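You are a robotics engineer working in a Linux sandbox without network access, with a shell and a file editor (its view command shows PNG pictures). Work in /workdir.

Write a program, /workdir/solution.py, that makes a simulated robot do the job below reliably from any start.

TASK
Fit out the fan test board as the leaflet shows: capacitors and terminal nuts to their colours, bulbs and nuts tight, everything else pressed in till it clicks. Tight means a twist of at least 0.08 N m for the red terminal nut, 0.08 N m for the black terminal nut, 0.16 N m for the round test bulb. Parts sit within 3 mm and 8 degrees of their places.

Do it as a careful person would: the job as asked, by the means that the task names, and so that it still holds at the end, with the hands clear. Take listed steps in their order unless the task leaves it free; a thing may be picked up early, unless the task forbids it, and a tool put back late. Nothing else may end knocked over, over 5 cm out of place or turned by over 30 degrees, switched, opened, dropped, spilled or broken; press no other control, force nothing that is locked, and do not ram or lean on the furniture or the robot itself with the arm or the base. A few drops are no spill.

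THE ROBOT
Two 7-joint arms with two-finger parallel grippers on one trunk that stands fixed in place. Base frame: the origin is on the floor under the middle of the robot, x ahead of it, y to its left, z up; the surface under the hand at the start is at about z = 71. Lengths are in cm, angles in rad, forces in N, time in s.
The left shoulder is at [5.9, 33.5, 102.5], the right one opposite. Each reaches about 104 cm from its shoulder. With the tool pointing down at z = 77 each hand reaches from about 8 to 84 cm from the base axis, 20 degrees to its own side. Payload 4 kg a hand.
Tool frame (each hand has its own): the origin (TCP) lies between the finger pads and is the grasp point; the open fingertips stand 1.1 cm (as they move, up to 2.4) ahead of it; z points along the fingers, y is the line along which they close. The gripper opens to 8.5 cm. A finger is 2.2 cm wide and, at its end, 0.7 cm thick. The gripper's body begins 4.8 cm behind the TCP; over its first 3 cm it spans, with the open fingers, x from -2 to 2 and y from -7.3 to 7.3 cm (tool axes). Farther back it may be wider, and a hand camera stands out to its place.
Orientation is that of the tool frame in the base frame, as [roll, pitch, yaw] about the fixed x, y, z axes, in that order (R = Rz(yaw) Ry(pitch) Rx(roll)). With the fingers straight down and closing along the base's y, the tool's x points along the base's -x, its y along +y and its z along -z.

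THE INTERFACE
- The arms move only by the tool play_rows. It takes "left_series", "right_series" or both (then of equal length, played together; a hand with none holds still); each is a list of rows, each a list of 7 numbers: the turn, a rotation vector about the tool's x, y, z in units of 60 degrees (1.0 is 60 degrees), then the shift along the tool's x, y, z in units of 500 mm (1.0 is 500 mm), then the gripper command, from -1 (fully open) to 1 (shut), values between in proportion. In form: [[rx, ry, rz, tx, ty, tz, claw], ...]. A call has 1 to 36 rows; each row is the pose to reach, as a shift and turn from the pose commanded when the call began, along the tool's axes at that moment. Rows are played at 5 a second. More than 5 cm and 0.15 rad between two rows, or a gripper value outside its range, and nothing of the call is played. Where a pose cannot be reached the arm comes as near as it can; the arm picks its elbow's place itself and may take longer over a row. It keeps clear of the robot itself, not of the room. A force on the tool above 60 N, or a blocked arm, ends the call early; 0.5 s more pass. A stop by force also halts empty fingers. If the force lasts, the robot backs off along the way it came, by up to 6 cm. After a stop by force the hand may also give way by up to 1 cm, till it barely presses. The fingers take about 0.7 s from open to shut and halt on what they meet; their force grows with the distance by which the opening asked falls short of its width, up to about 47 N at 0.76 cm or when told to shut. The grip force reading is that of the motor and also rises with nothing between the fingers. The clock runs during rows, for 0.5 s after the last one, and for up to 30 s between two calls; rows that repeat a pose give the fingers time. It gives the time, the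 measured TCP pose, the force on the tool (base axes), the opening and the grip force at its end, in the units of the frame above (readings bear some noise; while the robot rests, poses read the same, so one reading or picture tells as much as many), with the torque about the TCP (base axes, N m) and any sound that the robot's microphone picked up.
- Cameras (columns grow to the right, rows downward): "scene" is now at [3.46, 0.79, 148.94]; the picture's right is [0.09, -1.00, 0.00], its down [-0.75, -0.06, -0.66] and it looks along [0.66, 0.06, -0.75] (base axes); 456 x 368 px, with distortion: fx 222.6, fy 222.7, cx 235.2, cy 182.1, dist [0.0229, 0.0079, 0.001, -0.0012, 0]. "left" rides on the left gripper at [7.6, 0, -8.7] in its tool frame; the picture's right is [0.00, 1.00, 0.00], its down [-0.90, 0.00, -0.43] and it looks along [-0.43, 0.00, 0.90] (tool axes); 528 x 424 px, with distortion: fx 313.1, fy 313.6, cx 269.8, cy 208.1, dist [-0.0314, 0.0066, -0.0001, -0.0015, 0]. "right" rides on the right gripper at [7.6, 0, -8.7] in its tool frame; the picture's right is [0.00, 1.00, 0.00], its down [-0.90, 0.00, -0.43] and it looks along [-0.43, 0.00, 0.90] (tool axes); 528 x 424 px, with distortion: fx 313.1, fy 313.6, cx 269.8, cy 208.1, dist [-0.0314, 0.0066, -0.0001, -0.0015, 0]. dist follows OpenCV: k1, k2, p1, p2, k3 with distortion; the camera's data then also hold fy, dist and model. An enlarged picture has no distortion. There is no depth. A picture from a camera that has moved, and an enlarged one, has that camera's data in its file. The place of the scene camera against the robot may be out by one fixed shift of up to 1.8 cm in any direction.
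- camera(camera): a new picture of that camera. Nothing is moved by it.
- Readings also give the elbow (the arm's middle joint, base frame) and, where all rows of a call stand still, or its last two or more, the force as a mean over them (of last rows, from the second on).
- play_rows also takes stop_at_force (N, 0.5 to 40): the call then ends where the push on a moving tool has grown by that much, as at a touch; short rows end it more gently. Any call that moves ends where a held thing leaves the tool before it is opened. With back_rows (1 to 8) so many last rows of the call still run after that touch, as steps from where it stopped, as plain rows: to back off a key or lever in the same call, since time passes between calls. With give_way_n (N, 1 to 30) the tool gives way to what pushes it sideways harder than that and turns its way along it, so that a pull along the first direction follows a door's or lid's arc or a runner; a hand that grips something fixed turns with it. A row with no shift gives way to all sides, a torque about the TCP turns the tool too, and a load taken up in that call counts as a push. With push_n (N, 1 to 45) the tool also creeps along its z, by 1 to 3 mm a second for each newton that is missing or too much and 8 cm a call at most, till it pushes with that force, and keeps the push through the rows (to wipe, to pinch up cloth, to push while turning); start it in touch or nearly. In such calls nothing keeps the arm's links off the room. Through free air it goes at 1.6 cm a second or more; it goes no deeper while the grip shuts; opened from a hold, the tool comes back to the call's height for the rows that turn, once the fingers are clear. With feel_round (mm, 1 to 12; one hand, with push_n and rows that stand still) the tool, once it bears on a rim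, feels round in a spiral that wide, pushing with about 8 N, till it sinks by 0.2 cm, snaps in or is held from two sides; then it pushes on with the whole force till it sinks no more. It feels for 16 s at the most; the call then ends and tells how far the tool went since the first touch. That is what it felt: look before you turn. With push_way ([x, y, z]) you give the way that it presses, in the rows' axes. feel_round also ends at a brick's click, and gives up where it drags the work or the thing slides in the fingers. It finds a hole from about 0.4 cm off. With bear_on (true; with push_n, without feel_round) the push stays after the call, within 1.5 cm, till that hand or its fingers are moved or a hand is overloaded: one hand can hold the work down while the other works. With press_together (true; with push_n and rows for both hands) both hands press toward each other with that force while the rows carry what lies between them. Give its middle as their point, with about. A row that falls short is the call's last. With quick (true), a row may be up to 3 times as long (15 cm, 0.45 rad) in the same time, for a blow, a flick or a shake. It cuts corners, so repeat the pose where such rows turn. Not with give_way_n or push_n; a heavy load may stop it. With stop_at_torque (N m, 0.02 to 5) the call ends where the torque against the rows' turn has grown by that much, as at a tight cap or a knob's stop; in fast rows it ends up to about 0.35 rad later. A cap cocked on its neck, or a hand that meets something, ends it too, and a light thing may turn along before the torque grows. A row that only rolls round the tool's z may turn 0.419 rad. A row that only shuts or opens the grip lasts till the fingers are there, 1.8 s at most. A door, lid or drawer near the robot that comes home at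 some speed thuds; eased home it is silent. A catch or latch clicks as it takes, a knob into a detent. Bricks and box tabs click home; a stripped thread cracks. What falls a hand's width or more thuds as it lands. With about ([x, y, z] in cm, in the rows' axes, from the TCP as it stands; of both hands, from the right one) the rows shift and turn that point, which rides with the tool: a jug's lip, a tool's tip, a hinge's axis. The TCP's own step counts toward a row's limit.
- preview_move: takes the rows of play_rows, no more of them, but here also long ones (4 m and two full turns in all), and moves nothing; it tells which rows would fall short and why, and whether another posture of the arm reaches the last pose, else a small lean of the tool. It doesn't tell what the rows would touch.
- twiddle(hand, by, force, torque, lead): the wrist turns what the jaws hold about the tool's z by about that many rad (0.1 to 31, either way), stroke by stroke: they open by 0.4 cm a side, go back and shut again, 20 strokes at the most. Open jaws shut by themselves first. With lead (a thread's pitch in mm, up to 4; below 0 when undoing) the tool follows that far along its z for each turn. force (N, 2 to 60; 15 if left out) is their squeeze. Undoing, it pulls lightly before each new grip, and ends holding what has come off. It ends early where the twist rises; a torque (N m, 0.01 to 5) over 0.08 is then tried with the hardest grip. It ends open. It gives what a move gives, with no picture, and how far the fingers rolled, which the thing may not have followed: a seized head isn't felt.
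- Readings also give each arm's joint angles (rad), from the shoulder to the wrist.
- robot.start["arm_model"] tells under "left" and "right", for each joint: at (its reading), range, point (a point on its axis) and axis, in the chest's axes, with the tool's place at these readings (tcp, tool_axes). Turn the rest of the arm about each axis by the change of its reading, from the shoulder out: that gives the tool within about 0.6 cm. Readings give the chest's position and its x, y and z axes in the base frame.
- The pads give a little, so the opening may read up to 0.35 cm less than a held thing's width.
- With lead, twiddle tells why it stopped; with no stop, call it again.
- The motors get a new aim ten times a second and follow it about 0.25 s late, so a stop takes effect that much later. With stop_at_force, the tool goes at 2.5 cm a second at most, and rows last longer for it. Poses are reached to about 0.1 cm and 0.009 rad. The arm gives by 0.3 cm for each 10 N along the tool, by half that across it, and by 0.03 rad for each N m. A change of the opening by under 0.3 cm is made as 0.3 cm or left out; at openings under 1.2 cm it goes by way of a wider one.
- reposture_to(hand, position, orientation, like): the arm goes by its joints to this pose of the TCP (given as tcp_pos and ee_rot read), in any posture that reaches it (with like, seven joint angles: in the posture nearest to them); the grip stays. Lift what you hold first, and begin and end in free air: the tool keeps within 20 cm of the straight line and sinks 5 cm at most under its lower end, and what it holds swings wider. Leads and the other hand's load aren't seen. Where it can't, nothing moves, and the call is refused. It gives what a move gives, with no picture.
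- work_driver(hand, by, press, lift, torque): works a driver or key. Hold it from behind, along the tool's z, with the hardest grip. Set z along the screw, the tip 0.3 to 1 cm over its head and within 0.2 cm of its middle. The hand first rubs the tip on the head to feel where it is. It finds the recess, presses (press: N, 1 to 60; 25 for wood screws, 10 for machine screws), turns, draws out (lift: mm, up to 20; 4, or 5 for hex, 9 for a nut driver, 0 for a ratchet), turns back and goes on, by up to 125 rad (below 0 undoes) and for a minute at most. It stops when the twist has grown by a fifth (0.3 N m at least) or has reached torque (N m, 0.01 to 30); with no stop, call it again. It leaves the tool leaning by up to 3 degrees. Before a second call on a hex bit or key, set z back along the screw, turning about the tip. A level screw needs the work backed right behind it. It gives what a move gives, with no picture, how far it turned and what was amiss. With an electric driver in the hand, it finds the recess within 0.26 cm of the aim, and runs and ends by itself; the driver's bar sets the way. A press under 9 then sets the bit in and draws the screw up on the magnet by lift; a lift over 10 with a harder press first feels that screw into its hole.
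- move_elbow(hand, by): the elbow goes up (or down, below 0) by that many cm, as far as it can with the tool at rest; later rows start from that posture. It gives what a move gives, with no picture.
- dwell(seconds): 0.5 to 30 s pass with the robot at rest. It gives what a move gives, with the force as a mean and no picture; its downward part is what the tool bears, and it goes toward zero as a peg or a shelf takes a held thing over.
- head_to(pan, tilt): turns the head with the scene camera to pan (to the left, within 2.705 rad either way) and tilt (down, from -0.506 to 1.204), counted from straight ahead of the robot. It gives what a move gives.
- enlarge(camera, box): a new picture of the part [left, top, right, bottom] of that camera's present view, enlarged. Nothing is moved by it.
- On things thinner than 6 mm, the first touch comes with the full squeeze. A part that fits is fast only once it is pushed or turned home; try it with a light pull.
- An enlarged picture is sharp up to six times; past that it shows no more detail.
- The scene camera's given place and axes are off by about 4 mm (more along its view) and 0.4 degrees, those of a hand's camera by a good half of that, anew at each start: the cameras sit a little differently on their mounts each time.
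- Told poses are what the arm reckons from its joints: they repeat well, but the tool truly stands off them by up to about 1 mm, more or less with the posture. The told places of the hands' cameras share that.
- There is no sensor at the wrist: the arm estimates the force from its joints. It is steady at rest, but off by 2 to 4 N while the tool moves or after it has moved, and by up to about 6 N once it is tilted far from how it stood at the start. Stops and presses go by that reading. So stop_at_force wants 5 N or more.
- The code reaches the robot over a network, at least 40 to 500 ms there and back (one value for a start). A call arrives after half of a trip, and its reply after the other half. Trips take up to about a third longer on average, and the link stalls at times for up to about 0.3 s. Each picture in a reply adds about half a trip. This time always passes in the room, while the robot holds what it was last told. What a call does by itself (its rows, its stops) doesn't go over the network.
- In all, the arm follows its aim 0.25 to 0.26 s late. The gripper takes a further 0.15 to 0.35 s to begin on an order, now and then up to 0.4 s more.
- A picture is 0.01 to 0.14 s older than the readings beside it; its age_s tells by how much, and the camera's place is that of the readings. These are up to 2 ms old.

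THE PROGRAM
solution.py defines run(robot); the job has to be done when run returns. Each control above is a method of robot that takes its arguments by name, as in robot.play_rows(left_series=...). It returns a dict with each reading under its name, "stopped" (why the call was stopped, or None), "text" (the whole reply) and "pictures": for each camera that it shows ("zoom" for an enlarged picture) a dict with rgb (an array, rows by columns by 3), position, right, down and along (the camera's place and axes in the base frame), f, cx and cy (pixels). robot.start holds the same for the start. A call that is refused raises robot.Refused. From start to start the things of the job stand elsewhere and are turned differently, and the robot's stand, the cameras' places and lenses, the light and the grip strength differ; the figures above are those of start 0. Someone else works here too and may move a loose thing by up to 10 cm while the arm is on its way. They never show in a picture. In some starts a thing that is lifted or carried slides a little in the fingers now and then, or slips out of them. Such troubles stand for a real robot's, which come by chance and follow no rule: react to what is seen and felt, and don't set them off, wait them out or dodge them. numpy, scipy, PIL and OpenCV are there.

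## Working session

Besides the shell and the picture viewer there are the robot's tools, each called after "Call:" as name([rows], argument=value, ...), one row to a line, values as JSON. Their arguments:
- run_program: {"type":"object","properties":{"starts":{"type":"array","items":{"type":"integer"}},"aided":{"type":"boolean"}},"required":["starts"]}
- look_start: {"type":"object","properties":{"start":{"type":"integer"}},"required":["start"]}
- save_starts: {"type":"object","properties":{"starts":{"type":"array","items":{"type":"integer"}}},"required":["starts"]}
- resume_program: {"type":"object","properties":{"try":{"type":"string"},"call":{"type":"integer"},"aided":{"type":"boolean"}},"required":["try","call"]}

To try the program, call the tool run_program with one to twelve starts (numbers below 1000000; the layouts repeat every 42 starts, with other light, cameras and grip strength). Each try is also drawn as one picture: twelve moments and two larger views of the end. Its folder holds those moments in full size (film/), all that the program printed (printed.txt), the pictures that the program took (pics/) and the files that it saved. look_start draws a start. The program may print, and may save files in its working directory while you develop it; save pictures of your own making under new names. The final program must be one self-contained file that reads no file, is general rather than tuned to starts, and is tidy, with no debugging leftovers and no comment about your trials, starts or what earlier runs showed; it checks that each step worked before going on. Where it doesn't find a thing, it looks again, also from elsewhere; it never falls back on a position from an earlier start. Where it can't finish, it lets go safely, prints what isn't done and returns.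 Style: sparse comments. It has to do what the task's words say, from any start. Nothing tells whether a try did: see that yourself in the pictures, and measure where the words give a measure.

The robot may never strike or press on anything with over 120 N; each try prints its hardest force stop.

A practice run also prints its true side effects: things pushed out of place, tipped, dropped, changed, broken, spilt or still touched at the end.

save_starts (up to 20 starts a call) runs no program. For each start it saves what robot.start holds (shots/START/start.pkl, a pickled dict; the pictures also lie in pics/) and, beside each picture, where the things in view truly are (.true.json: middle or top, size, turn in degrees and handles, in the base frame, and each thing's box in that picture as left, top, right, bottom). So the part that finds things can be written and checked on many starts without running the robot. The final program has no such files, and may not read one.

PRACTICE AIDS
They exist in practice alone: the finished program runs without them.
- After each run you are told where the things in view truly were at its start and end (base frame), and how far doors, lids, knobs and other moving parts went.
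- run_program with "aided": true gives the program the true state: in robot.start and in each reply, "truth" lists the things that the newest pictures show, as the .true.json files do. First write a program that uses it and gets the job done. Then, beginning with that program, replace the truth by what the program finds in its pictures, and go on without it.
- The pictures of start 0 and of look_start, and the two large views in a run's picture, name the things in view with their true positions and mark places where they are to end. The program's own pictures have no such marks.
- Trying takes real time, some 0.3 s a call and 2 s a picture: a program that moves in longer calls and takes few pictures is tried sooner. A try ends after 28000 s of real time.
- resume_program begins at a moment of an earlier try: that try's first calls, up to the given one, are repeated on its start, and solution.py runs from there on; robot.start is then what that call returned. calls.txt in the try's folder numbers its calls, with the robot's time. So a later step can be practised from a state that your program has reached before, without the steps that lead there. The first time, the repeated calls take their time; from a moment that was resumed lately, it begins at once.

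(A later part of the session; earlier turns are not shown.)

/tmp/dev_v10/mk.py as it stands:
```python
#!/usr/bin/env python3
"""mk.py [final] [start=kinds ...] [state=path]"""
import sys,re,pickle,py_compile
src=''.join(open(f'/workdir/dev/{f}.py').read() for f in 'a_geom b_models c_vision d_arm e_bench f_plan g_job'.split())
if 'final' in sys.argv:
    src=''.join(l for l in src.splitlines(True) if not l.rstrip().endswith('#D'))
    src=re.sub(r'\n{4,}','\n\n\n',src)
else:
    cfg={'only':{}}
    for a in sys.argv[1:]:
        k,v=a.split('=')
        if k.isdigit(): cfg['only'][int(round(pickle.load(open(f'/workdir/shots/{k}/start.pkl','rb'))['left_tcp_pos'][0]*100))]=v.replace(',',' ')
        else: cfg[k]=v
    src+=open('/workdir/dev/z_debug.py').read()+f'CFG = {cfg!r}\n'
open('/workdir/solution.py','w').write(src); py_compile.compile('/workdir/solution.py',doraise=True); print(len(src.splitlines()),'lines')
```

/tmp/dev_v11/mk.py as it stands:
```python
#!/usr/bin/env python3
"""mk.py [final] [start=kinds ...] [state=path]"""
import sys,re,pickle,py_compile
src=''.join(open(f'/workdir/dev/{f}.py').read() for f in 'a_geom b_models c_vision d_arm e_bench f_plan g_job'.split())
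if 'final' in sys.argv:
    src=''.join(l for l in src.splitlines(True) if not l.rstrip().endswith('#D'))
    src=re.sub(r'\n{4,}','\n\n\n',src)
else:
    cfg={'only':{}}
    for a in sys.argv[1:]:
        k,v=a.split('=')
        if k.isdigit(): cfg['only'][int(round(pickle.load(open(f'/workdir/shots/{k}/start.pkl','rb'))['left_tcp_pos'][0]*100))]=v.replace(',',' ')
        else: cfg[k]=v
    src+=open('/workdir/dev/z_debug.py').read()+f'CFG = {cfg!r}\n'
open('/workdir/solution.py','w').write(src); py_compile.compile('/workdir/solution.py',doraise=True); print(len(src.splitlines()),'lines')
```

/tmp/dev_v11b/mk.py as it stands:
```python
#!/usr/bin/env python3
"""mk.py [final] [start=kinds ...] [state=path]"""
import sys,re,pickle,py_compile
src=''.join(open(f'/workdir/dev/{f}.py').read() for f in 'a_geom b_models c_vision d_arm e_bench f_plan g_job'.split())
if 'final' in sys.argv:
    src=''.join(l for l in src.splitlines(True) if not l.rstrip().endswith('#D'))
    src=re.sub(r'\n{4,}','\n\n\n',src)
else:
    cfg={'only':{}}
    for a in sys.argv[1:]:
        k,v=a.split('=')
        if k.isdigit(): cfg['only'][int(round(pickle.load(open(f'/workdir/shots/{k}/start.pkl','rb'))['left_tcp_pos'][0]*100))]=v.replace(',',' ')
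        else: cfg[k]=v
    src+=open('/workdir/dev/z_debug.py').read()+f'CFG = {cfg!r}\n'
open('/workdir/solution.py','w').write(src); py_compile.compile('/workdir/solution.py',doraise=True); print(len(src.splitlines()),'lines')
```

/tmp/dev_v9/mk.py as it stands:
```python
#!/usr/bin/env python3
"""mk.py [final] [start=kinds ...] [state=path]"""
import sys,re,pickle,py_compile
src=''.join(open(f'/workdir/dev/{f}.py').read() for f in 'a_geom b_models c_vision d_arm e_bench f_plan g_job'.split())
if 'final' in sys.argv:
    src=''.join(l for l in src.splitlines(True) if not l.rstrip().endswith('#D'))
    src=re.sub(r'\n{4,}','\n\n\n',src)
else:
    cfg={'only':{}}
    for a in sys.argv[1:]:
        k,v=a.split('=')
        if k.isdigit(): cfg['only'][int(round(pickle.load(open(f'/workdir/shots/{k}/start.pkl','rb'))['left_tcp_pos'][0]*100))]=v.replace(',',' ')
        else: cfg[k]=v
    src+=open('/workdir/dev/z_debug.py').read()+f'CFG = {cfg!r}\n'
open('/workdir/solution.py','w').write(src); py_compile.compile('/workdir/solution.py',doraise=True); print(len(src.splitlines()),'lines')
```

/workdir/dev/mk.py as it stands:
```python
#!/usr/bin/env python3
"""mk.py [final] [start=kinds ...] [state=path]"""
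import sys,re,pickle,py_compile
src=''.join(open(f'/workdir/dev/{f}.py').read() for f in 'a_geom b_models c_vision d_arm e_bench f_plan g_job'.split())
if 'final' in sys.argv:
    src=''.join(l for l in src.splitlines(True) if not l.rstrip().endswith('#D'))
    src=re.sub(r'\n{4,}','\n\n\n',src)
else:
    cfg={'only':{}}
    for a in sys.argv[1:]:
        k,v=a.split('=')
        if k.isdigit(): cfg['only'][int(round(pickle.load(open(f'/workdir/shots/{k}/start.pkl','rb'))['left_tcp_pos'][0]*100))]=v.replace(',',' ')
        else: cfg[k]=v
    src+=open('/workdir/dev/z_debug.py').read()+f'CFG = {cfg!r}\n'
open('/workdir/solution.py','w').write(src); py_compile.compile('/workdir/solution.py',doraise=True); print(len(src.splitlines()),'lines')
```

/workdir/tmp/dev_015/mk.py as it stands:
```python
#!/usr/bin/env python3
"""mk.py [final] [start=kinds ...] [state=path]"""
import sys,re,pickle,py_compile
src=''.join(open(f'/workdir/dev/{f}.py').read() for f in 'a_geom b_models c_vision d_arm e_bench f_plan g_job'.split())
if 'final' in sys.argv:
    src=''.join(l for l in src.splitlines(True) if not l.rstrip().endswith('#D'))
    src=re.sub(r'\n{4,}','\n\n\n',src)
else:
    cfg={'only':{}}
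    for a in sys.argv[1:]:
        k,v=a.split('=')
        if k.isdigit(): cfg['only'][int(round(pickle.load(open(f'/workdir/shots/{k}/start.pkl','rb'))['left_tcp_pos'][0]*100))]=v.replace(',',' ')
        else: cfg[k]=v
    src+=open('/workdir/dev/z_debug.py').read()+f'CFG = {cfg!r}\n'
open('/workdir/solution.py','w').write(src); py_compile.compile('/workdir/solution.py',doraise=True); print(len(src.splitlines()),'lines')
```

```bash
cd /workdir && awk '$1>190 && $1<232' runs/036_start209/log.txt | cut -c1-200; echo ...; awk '$1>360 && $1<520' runs/036_start209/log.txt | cut -c1-200; grep -n "def right_way_round" -A32 dev/*.py | cut -c1-170
```

```text
  191.3   in hand 0.3 None None [0.45 0.45] [7.3] [-0.   -0.    0.01] [-0.   0.2  0. ] 
  201.9   taker sees 0.45 [-0.1   0.02 -0.05]
  215.8   in hand 0.15 new new  [ 3.3 10.7  3.7] [-0.11  0.03  0.43] [0.1 2.9 0.2] SLID
  215.8  > insert left 2.4 w 2.2 (array([ 69.2, -15.7,  79. ]), 'tilt', 27) 0.5
  222.8   in hand 0.37 None None [0.51 0.52] [10.8] [-0.    0.   -0.02] [-0.  -0.1  0. ] 
  222.8   board 0.47 [ 0.22 -0.09 -0.01] -0.0
  224.8   in hand 0.38 None None [0.51 0.51] [11.2] [-0.  0. -0.] [ 0. -0. -0.] 
  224.8   board 0.31 [-0.08  0.01  0.  ] 0.0
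  227.0   aim [-0.02  0.02  0.11] 0.33
  229.7   TOUCH rocker -0.14 of 1.1 [-0.03  0.01]
...
  363.7 SETBACK the left hand missed the rocker
  364.6  > set down right 0.3 w 4.0 (array([ 63.4, -43.8,  75.3]), 'tilt', 11) 0.5
  372.1   in hand 0.08 failed failed [0.44 0.44] [-7.2 -7.2 -3.3 -7.8] [-0.46 -0.    0.1 ] [ 0.  -3.2 -0. ] SLID
  388.8   board moved [ 0.03  0.13 -0.  ] [-0.   0.  -0.1]
  388.8   mat right 0.68 0 [0. 0.]
  388.8 inspect [ 63.66 -44.2   71.  ] missing []
  388.8  > pick right 0.8 w 4.0 (array([ 62.3, -42.9,  75.4]), 'tilt', 1) 0.5
  397.1   sees 0.74 [0.13 0.01]
  404.7   in hand 0.43 new new  [19.6 20.1 19.2] [-0.03  0.01 -0.03] [-0.  -0.1  0.1] 
  406.8  > insert right 0.5 w 4.0 (array([ 70.4, -15.6,  78.1]), 'tilt', 0) 0.5
  409.7   in hand 0.49 None None [0.71 0.71] [20.] [ 0.01  0.   -0.01] [-0. -0.  0.] 
  409.7   board 0.59 [-0.02 -0.1   0.01] 0.1
  411.7   in hand 0.5 None None [0.72 0.72] [20.1] [ 0.  0. -0.] [0.  0.1 0. ] 
  411.7   board 0.36 [ 0.03 -0.03 -0.01] -0.0
  414.1   aim [-0.01 -0.02  0.02] 0.42
  416.7   TOUCH rocker -0.33 of 1.1 [-0.   -0.05]
  418.9   PUSHED rocker [ 0.02 -0.05  0.36] 0.65 False [-2.  -0.2 22.9]
  421.1   in hand 0.34 touched touched [0.59 0.59] [12.6] [-0.01  0.    0.01] [ 0.  0. -0.] 
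  426.3   board 0.58 [-0.04  0.02  0.  ] 0.1
  431.2   thumb touches 0.37 expected 0.34
  433.5   THUMB rocker right 0 18 [-0.02  0.08  0.35] False [-1.5 -1.  17.6]
  435.8   THUMB rocker right 0 28 [-0.01  0.04  0.26] False [-1.5 -1.7 28.3]
  438.0   THUMB rocker right 0 37 [-0.01  0.09 -0.11] True [-1.  -2.2 36.6]
  441.9 ===== 2 rocker at (0.0, -9.0) on the board cpu 56 real 685
  441.9  > pick right 5.7 w 4.0 (array([ 51.5, -42.7,  74.3]), 'tilt', 1) 0.5
  449.2   sees 0.4 [0.05 0.02]
  455.3   in hand 0.23 new new  [ 9.6  9.4 11.9] [-0.02 -0.   -0.01] [-0.1  0.1  0.1] 
  457.1  > hand over left 5.5 w 2.2  0.5
  461.7   in hand 0.48 None None [0.37 0.37] [12.4] [-0.03 -0.    0.02] [-0.1  0.4  0.1] 
  471.9   taker sees 0.47 [-0.19 -0.05 -0.09]
  485.4   in hand 0.08 new new  [ 4.3 11.4  6.2] [-0.11  0.03  0.29] [-0.   0.2  0.2] SLID
  485.4  > insert left 3.3 w 2.2 (array([ 68.9, -20. ,  78.6]), 'tilt', 45) 0.5
  493.1   in hand 0.36 None None [0.53 0.53] [12.] [-0.    0.01  0.01] [ 0.  -0.1  0. ] 
  493.1   board 0.57 [ 0.05 -0.16 -0.02] 0.3
  495.1   in hand 0.34 None None [0.54 0.54] [11.9] [ 0. -0. -0.] [ 0. -0. -0.] 
  495.1   board 0.27 [0.08 0.08 0.02] 0.3
  497.4   aim [-0.04  0.03  0.09] 0.27
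  500.1   TOUCH rocker -0.3 of 1.1 [0.02 0.03]
  502.4   PUSHED rocker [0.03 0.02 0.46] 1.32 False [-3.4  3.8 23.1]
  504.6   in hand 0.34 touched touched [0.54 0.54] [9.1] [0.   0.   0.01] [-0.   0.1  0. ] 
  517.8   board 0.56 [-0.14  0.08  0.02] -0.1
dev/e_bench.py:206:def right_way_round(part, T, view, others):
dev/e_bench.py-207-    """The pose, turned end over end once the pictures taken so far speak against it."""
dev/e_bench.py-208-    kind, shape = part.kind, part.shape
dev/e_bench.py-209-
dev/e_bench.py-210-    def edge_vote(lengths):
dev/e_bench.py-211-        tries = [close_fit(shape, end_over_end(T, z), view, others, belief(0.2, 0.02)) for z in lengths]
dev/e_bench.py-212-        best, U = max(((support(shape, U, view, others), U) for U in tries), key=first_of)
dev/e_bench.py-213-        return U, support(shape, T, view, others) - best
dev/e_bench.py-214-
dev/e_bench.py-215-    if kind.family == "capacitor":
dev/e_bench.py-216-        other, vote = end_over_end(T, shape.high[2]), end_vote(kind, T, view, others)
dev/e_bench.py-217-        if vote and kind.name.startswith("white") and np.linalg.norm(view.eye - T[:3, 3]) < 0.025 * view.f:
dev/e_bench.py-218-            edges = edge_vote([shape.high[2]])[1]
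dev/e_bench.py-219-            vote += np.clip(edges - np.clip(edges, -5, 5), -3, 3)
dev/e_bench.py-220-    elif kind.family == "rocker":
dev/e_bench.py-221-        other, edges = edge_vote([2.6, shape.high[2]])
dev/e_bench.py-222-        vote = np.clip(edges / 2, -3, 3)
dev/e_bench.py-223-    else:
dev/e_bench.py-224-        return T
dev/e_bench.py-225-    faith = min(part.faith + vote, 4)
dev/e_bench.py-226-    part.faith = abs(faith)
dev/e_bench.py-227-    if faith < 0 or vote < 0: note('  FAITH', part.kind.name, faith, vote)  #D
dev/e_bench.py-228-    return T if faith >= 0 else other
dev/e_bench.py-229-
dev/e_bench.py-230-
dev/e_bench.py-231-# Per reason for doubt: the margin by which a slid pose has to fit better (0: none is sought), what a turn in the
dev/e_bench.py-232-# fingers costs for each rad, and how many degrees it may come to.
dev/e_bench.py-233-DOUBTS = {None: (0, 20, 0), "new": (6, 20, 8), "touched": (0, 6, 0), "failed": (4.5, 4, 35),
dev/e_bench.py-234-          "slid": (0.5, 20, 35), "knocked": (0.5, 5, 35), "swung": (0.5, 3, 122)}
dev/e_bench.py-235-
dev/e_bench.py-236-
dev/e_bench.py-237-def fit_held(kind, expected, tool, width, view, others, doubt):
dev/e_bench.py-238-    """The pose of a held part: one of the expected, of which the first is the likeliest, unless it has slid."""
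```

```bash
cd /workdir && grep -E "passed its limit at (118|91|83|78|73|72|62) N" runs/*/mycalls.txt | sed -E 's/ q \[[^]]*\]//' | cut -c1-330; echo; grep -l "passed its limit" runs/*/calls.txt | head; head -c 1500 runs/036_start201/calls.txt
```

```text
runs/018_start17/mycalls.txt:  611.3 play_rows {'right_series': 3} p [54.02, -12.17, 78.35] F [-7.0, -2.2, -0.3] M [-0.12, 0.32, 0.12] w 2.44 41.8 stopped in row 3 (right hand): the force on the tool passed its limit at 78 N (the readings are from after the {'stops so far': '1, the hardest at 78 N'}
runs/018_start17/mycalls.txt:  615.0 play_rows {'right_series': 3} p [53.95, -12.26, 78.47] F [-0.2, -4.9, 4.0] M [0.41, 0.0, 0.01] w 2.44 41.2 stopped in row 3 (right hand): the force on the tool passed its limit at 91 N (the readings are from after the {'stops so far': '2, the hardest at 91 N'}
runs/018_start17/mycalls.txt:  617.8 play_rows {'right_series': 3} p [53.77, -12.36, 78.33] F [-2.1, -3.1, -1.1] M [0.25, 0.27, 0.06] w 2.44 41.8 stopped in row 3 (right hand): the force on the tool passed its limit at 72 N (the readings are from after the {'stops so far': '3, the hardest at 91 N'}
runs/018_start17/mycalls.txt:  625.3 play_rows {'right_series': 3} p [53.53, -12.37, 78.35] F [-2.0, -1.6, -3.1] M [0.24, 0.04, 0.07] w 2.44 41.7 stopped in row 3 (right hand): the force on the tool passed its limit at 73 N (the readings are from after the {'stops so far': '6, the hardest at 91 N'}
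runs/018_start17/mycalls.txt:  627.9 play_rows {'right_series': 3} p [53.49, -12.36, 78.31] F [1.0, 1.4, -7.0] M [0.21, 0.53, 0.14] w 2.44 41.7 stopped in row 3 (right hand): the force on the tool passed its limit at 62 N (the readings are from after the {'stops so far': '7, the hardest at 91 N'}
runs/018_start17/mycalls.txt:  631.5 play_rows {'right_series': 3} p [53.48, -12.47, 78.43] F [-2.3, -3.2, 1.2] M [0.27, -0.18, -0.03] w 2.44 41.8 stopped in row 3 (right hand): the force on the tool passed its limit at 83 N (the readings are from after the {'stops so far': '8, the hardest at 91 N'}
runs/020_start11/mycalls.txt: 2751.5 play_rows {'left_series': 13, 'push_n': 7, 'push_way': [-0.73, -0.02, 0.69]} p [63.6, 13.72, 80.46] F [-4.2, 0.2, 2.4] M [-0.2, 0.24, -0.07] w 3.67 1.2 stopped in row 5 (left hand): the force on the tool passed its limit at 118 N (the readings are from after the 

1 8.6 s play_rows
2 16.0 s play_rows
3 16.1 s camera
4 19.4 s play_rows
5 19.5 s camera
6 21.1 s play_rows
7 21.2 s camera
8 23.9 s play_rows
9 24.0 s camera
10 26.1 s play_rows
11 26.2 s camera
12 28.1 s play_rows
13 28.2 s camera
14 30.2 s play_rows
15 30.3 s camera
16 33.6 s play_rows
17 33.7 s camera
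18 35.6 s play_rows
19 35.7 s camera
20 41.1 s play_rows
21 41.2 s camera
22 43.1 s play_rows
23 43.2 s camera
24 67.9 s play_rows
25 70.9 s play_rows
26 71.0 s camera
27 73.9 s play_rows
28 74.0 s camera
29 76.1 s play_rows
30 76.2 s camera
31 78.4 s play_rows
32 78.5 s camera
33 80.2 s play_rows
34 80.2 s camera
35 83.1 s play_rows
36 83.2 s camera
37 86.0 s play_rows
38 86.1 s camera
39 89.4 s play_rows
40 89.5 s camera
41 91.3 s play_rows
42 91.5 s camera
43 96.9 s play_rows
44 97.0 s camera
45 98.9 s play_rows
46 99.0 s camera
47 122.7 s play_rows
48 128.9 s play_rows
49 129.0 s enlarge
50 130.5 s play_rows
51 131.5 s play_rows
52 133.3 s play_rows
53 135.2 s play_rows
54 135.3 s enlarge
55 137.1 s play_rows
56 145.3 s play_rows
57 146.5 s play_rows
58 146.6 s enlarge
59 150.2 s play_rows
60 154.2 s play_rows
61 154.3 s enlarge
62 156.4 s play_rows
63 158.4 s play_rows
64 159.8 s play_rows
65 161.0 s play_rows
66 163.4 s play_rows
67 168.7 s play_rows
68 168.8 s enlarge
69 175.2 s play_rows
70 175.3 s enlarge
71 175.5 s enlarge
72 177.0 s play_rows
73 177.1 s enlarge
74 177.3 s enlarge
75 178.3 s play_rows
76 179.1 s play_rows
77 181.9 s play_rows
78 184.1 s play_rows
79# Notes (dev only)
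```

```bash
cd /workdir && python3 dev/mk.py final && python3 tmp/lint.py; wc -l solution.py; diff tmp/final_v11.py solution.py; grep -n -E "#D|note\(|snap\(|open\(|pickle|import " solution.py; sed -n 1,25p solution.py
```

```text
2573 lines
undefined []
2573 solution.py
757c757
<     """Scores of the shape for each place of its middle and each turn."""
---
>     """Scores of the shape for each place of its middle and each turn; gate skips places with too little colour."""
761c761,762
<     like = np.array([c.maps[colour].take(k) for c, k in zip(cues, cells)]) / 255
---
>     around = centres + np.array([0 * EX, EX, EY, -EX, -EY])[:, None]
>     like = np.array([c.maps[colour].take(c.cells(around)).max(0) for c in cues]) / 255
1105c1106
<         self.faith = 0.0
---
>         self.faith, self.handled = 0.0, False
1199c1200,1201
<         if score < DOUBTFUL and part.setbacks:
---
>         is_false, last_seen = score < DOUBTFUL and part.setbacks, part.last_seen
>         if is_false:
1201a1204,1205
>         if is_false and last_seen is not None:
>             part.last_seen = last_seen
1206c1210,1216
<         return 0.7 ** errors * (0.8 if T[2, 2] < -0.9 else 0.55 if self.is_seated(kind, T) else 1)
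---
>         handled = any(p.handled for p in self.parts if p.kind is kind and p.bay is None)
>         toppled = T[2, 2] < (-0.9 if handled else min(rest[2, 2] for rest in kind.usual) - 0.6)
>         return 0.7 ** errors * (0.8 if toppled else 0.55 if self.is_seated(kind, T) else 1)
> 
>     def least_score(self, kind):
>         """What it takes for a find to be believed; each false one asks for more."""
>         return min(SURE, DOUBTFUL + 0.04 * sum(k is kind for k, _ in self.false_finds))
1233c1243,1244
<             if score is not None:
---
>             is_near = np.abs(part.centre - centre)[:2].max() < radius - 0.5
>             if score is not None and (is_near or not GONE < score <= SURE):  # a poor view from afar proves nothing
1245,1250c1256,1257
<         while missing and found:
<             found.sort(key=first_of)
<             score, T, kind = found.pop()
<             if score < DOUBTFUL:
<                 break
<             part = next((p for p in missing if p.kind is kind), None)
---
>         for score, T, kind in sorted(found, key=first_of, reverse=True):
>             part = next((p for p in missing if p.kind is kind and score > self.least_score(kind)), None)
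1256c1263,1264
<             part.T = self.settle(part.kind, part.T, views, self.things(part), False)[1]
---
>             score, T = self.settle(part.kind, part.T, views, self.things(part), False)
>             part.T = T if score and score > SURE else part.T
1261c1269
< SURE, DOUBTFUL = 0.3, 0.22
---
> SURE, DOUBTFUL, GONE = 0.3, 0.22, 0.12
1871c1879
<         self.part, self.done, self.proud, self.turned = None, False, 0.0, 0.0
---
>         self.part, self.done, self.proud, self.turned, self.trouble = None, False, 0.0, 0.0, None
2041a2050,2052
>         for alike in self.bench.loose():
>             if alike.kind.colour == part.kind.colour:  # it may be the missing part, taken for another
>                 alike.lose()
2099c2110,2111
<         arm.part, arm.grasp, arm.planned, arm.doubt, part.held = part, grasp, grasp, "new", True
---
>         arm.part, arm.grasp, arm.planned, arm.doubt = part, grasp, grasp, "new"
>         part.held = part.handled = True
2309c2321
<         for force in (35, 45):
---
>         for force in (18, 28, 37, 45, 25, 45):  # rises gently; only the last press has a run-up
2523,2525c2535,2536
<             except Missing as setback:
<                 return print(setback)
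<             except TROUBLE:
---
>             except TROUBLE as trouble:
>                 job.trouble = trouble
2527a2539,2540
>                 if isinstance(trouble, Missing):
>                     return
2546c2559,2560
<             for job in self.jobs + self.jobs:
---
>             twice_each = [job for job in self.jobs for _ in range(2)]
>             for job in twice_each + self.jobs:  # only what fails twice is put off till the end
2555c2569
<                 print("Not done:", job)
---
>                 print("Not done:", job, f"({job.trouble})" if job.trouble else "")
2:import contextlib
3:import functools
4:import itertools
5:import operator
7:import cv2
8:import numpy as np
9:from scipy.spatial import ConvexHull
10:from scipy.spatial.transform import Rotation
"""Fits out the fan test board: finds the parts with the hand cameras, turns them upright and seats them."""
import contextlib
import functools
import itertools
import operator

import cv2
import numpy as np
from scipy.spatial import ConvexHull
from scipy.spatial.transform import Rotation

DEG = np.pi / 180
EX, EY, EZ = np.eye(3)
first_of = operator.itemgetter(0)

# Log ratios red to green and green to blue, their spreads, and the range of brightness.
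PALETTE = {"any": (0, 0, 99, 99, 0, 999), "white": (0.04, 0.04, 0.06, 0.08, 105, 999),
           "cream": (0.1, 0.22, 0.08, 0.09, 70, 999), "black": (0.07, 0.04, 0.12, 0.15, 0, 95),
           "red": (1.15, 0.25, 0.33, 0.25, 0, 999), "yellow": (0.23, 1.2, 0.12, 0.33, 40, 999),
           "blue": (-0.42, -0.43, 0.22, 0.2, 0, 999), "green": (-0.52, 0.45, 0.22, 0.2, 0, 999),
           "brass": (0.25, 0.78, 0.13, 0.25, 0, 999), "steel": (0.06, 0.05, 0.13, 0.15, 45, 999),
           "brown": (0.5, 0.4, 0.12, 0.18, 0, 130), "plate": (-0.045, -0.04, 0.05, 0.05, 70, 210),
           "mat": (0.25, 0.37, 0.07, 0.1, 45, 180), "dark": (0.1, 0.12, 0.2, 0.3, 0, 85)}
COLOURS = list(PALETTE)
```

```bash
cd /workdir && grep -n -E "#" solution.py | grep -v -e "# -----" | cut -c1-190
```

```text
16:# Log ratios red to green and green to blue, their spreads, and the range of brightness.
1019:        if self.part:  # away from the table's edges, in case the part slips
1244:            if score is not None and (is_near or not GONE < score <= SURE):  # a poor view from afar proves nothing
1290:    if kind.name.startswith("white"):  # the metal end can glare, so a bright end proves little
1320:# Per reason for doubt: the margin by which a slid pose has to fit better (0: none is sought), what a turn in the
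1321:# fingers costs for each rad, and how many degrees it may come to.
1351:        slid = sagged if rank(sagged) + 2 > rank(slid) else slid  # sinking under its weight is the likelier
1460:# Per pair of faces: closing axis, width, height of their middle, half extents, least share under the pads, flaw.
1633:        if family == "bulb":  # the camera has to see the base past the globe
1909:# Per side, from the bench's middle: where the camera stands, what it looks at, and how the hand is turned.
1989:        self.bench.leaflet = moved(leaflet if score > 0.2 else behind, -EX)  # a little nearer, to be safe
2051:            if alike.kind.colour == part.kind.colour:  # it may be the missing part, taken for another
2261:            if 0.33 < self.height(arm, job) < 0.75:  # the rim was met early
2321:        for force in (18, 28, 37, 45, 25, 45):  # rises gently; only the last press has a run-up
2335:            if globe:  # the socket holds the foot, so the bulb stands straight once its globe is over the middle
2370:        arm.play(swivel(arm.T, (bench.board @ job.seat)[:3, 3], (last - first) / 2))  # winds the wrist the right way
2560:            for job in twice_each + self.jobs:  # only what fails twice is put off till the end
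```

```bash
cd /workdir && cp solution.py tmp/final_v12.py && rm -rf /tmp/dev_v12 && cp -r dev /tmp/dev_v12 && md5sum solution.py
```

```text
ccd93546cce8914b0c54455451a7e7de  solution.py
```

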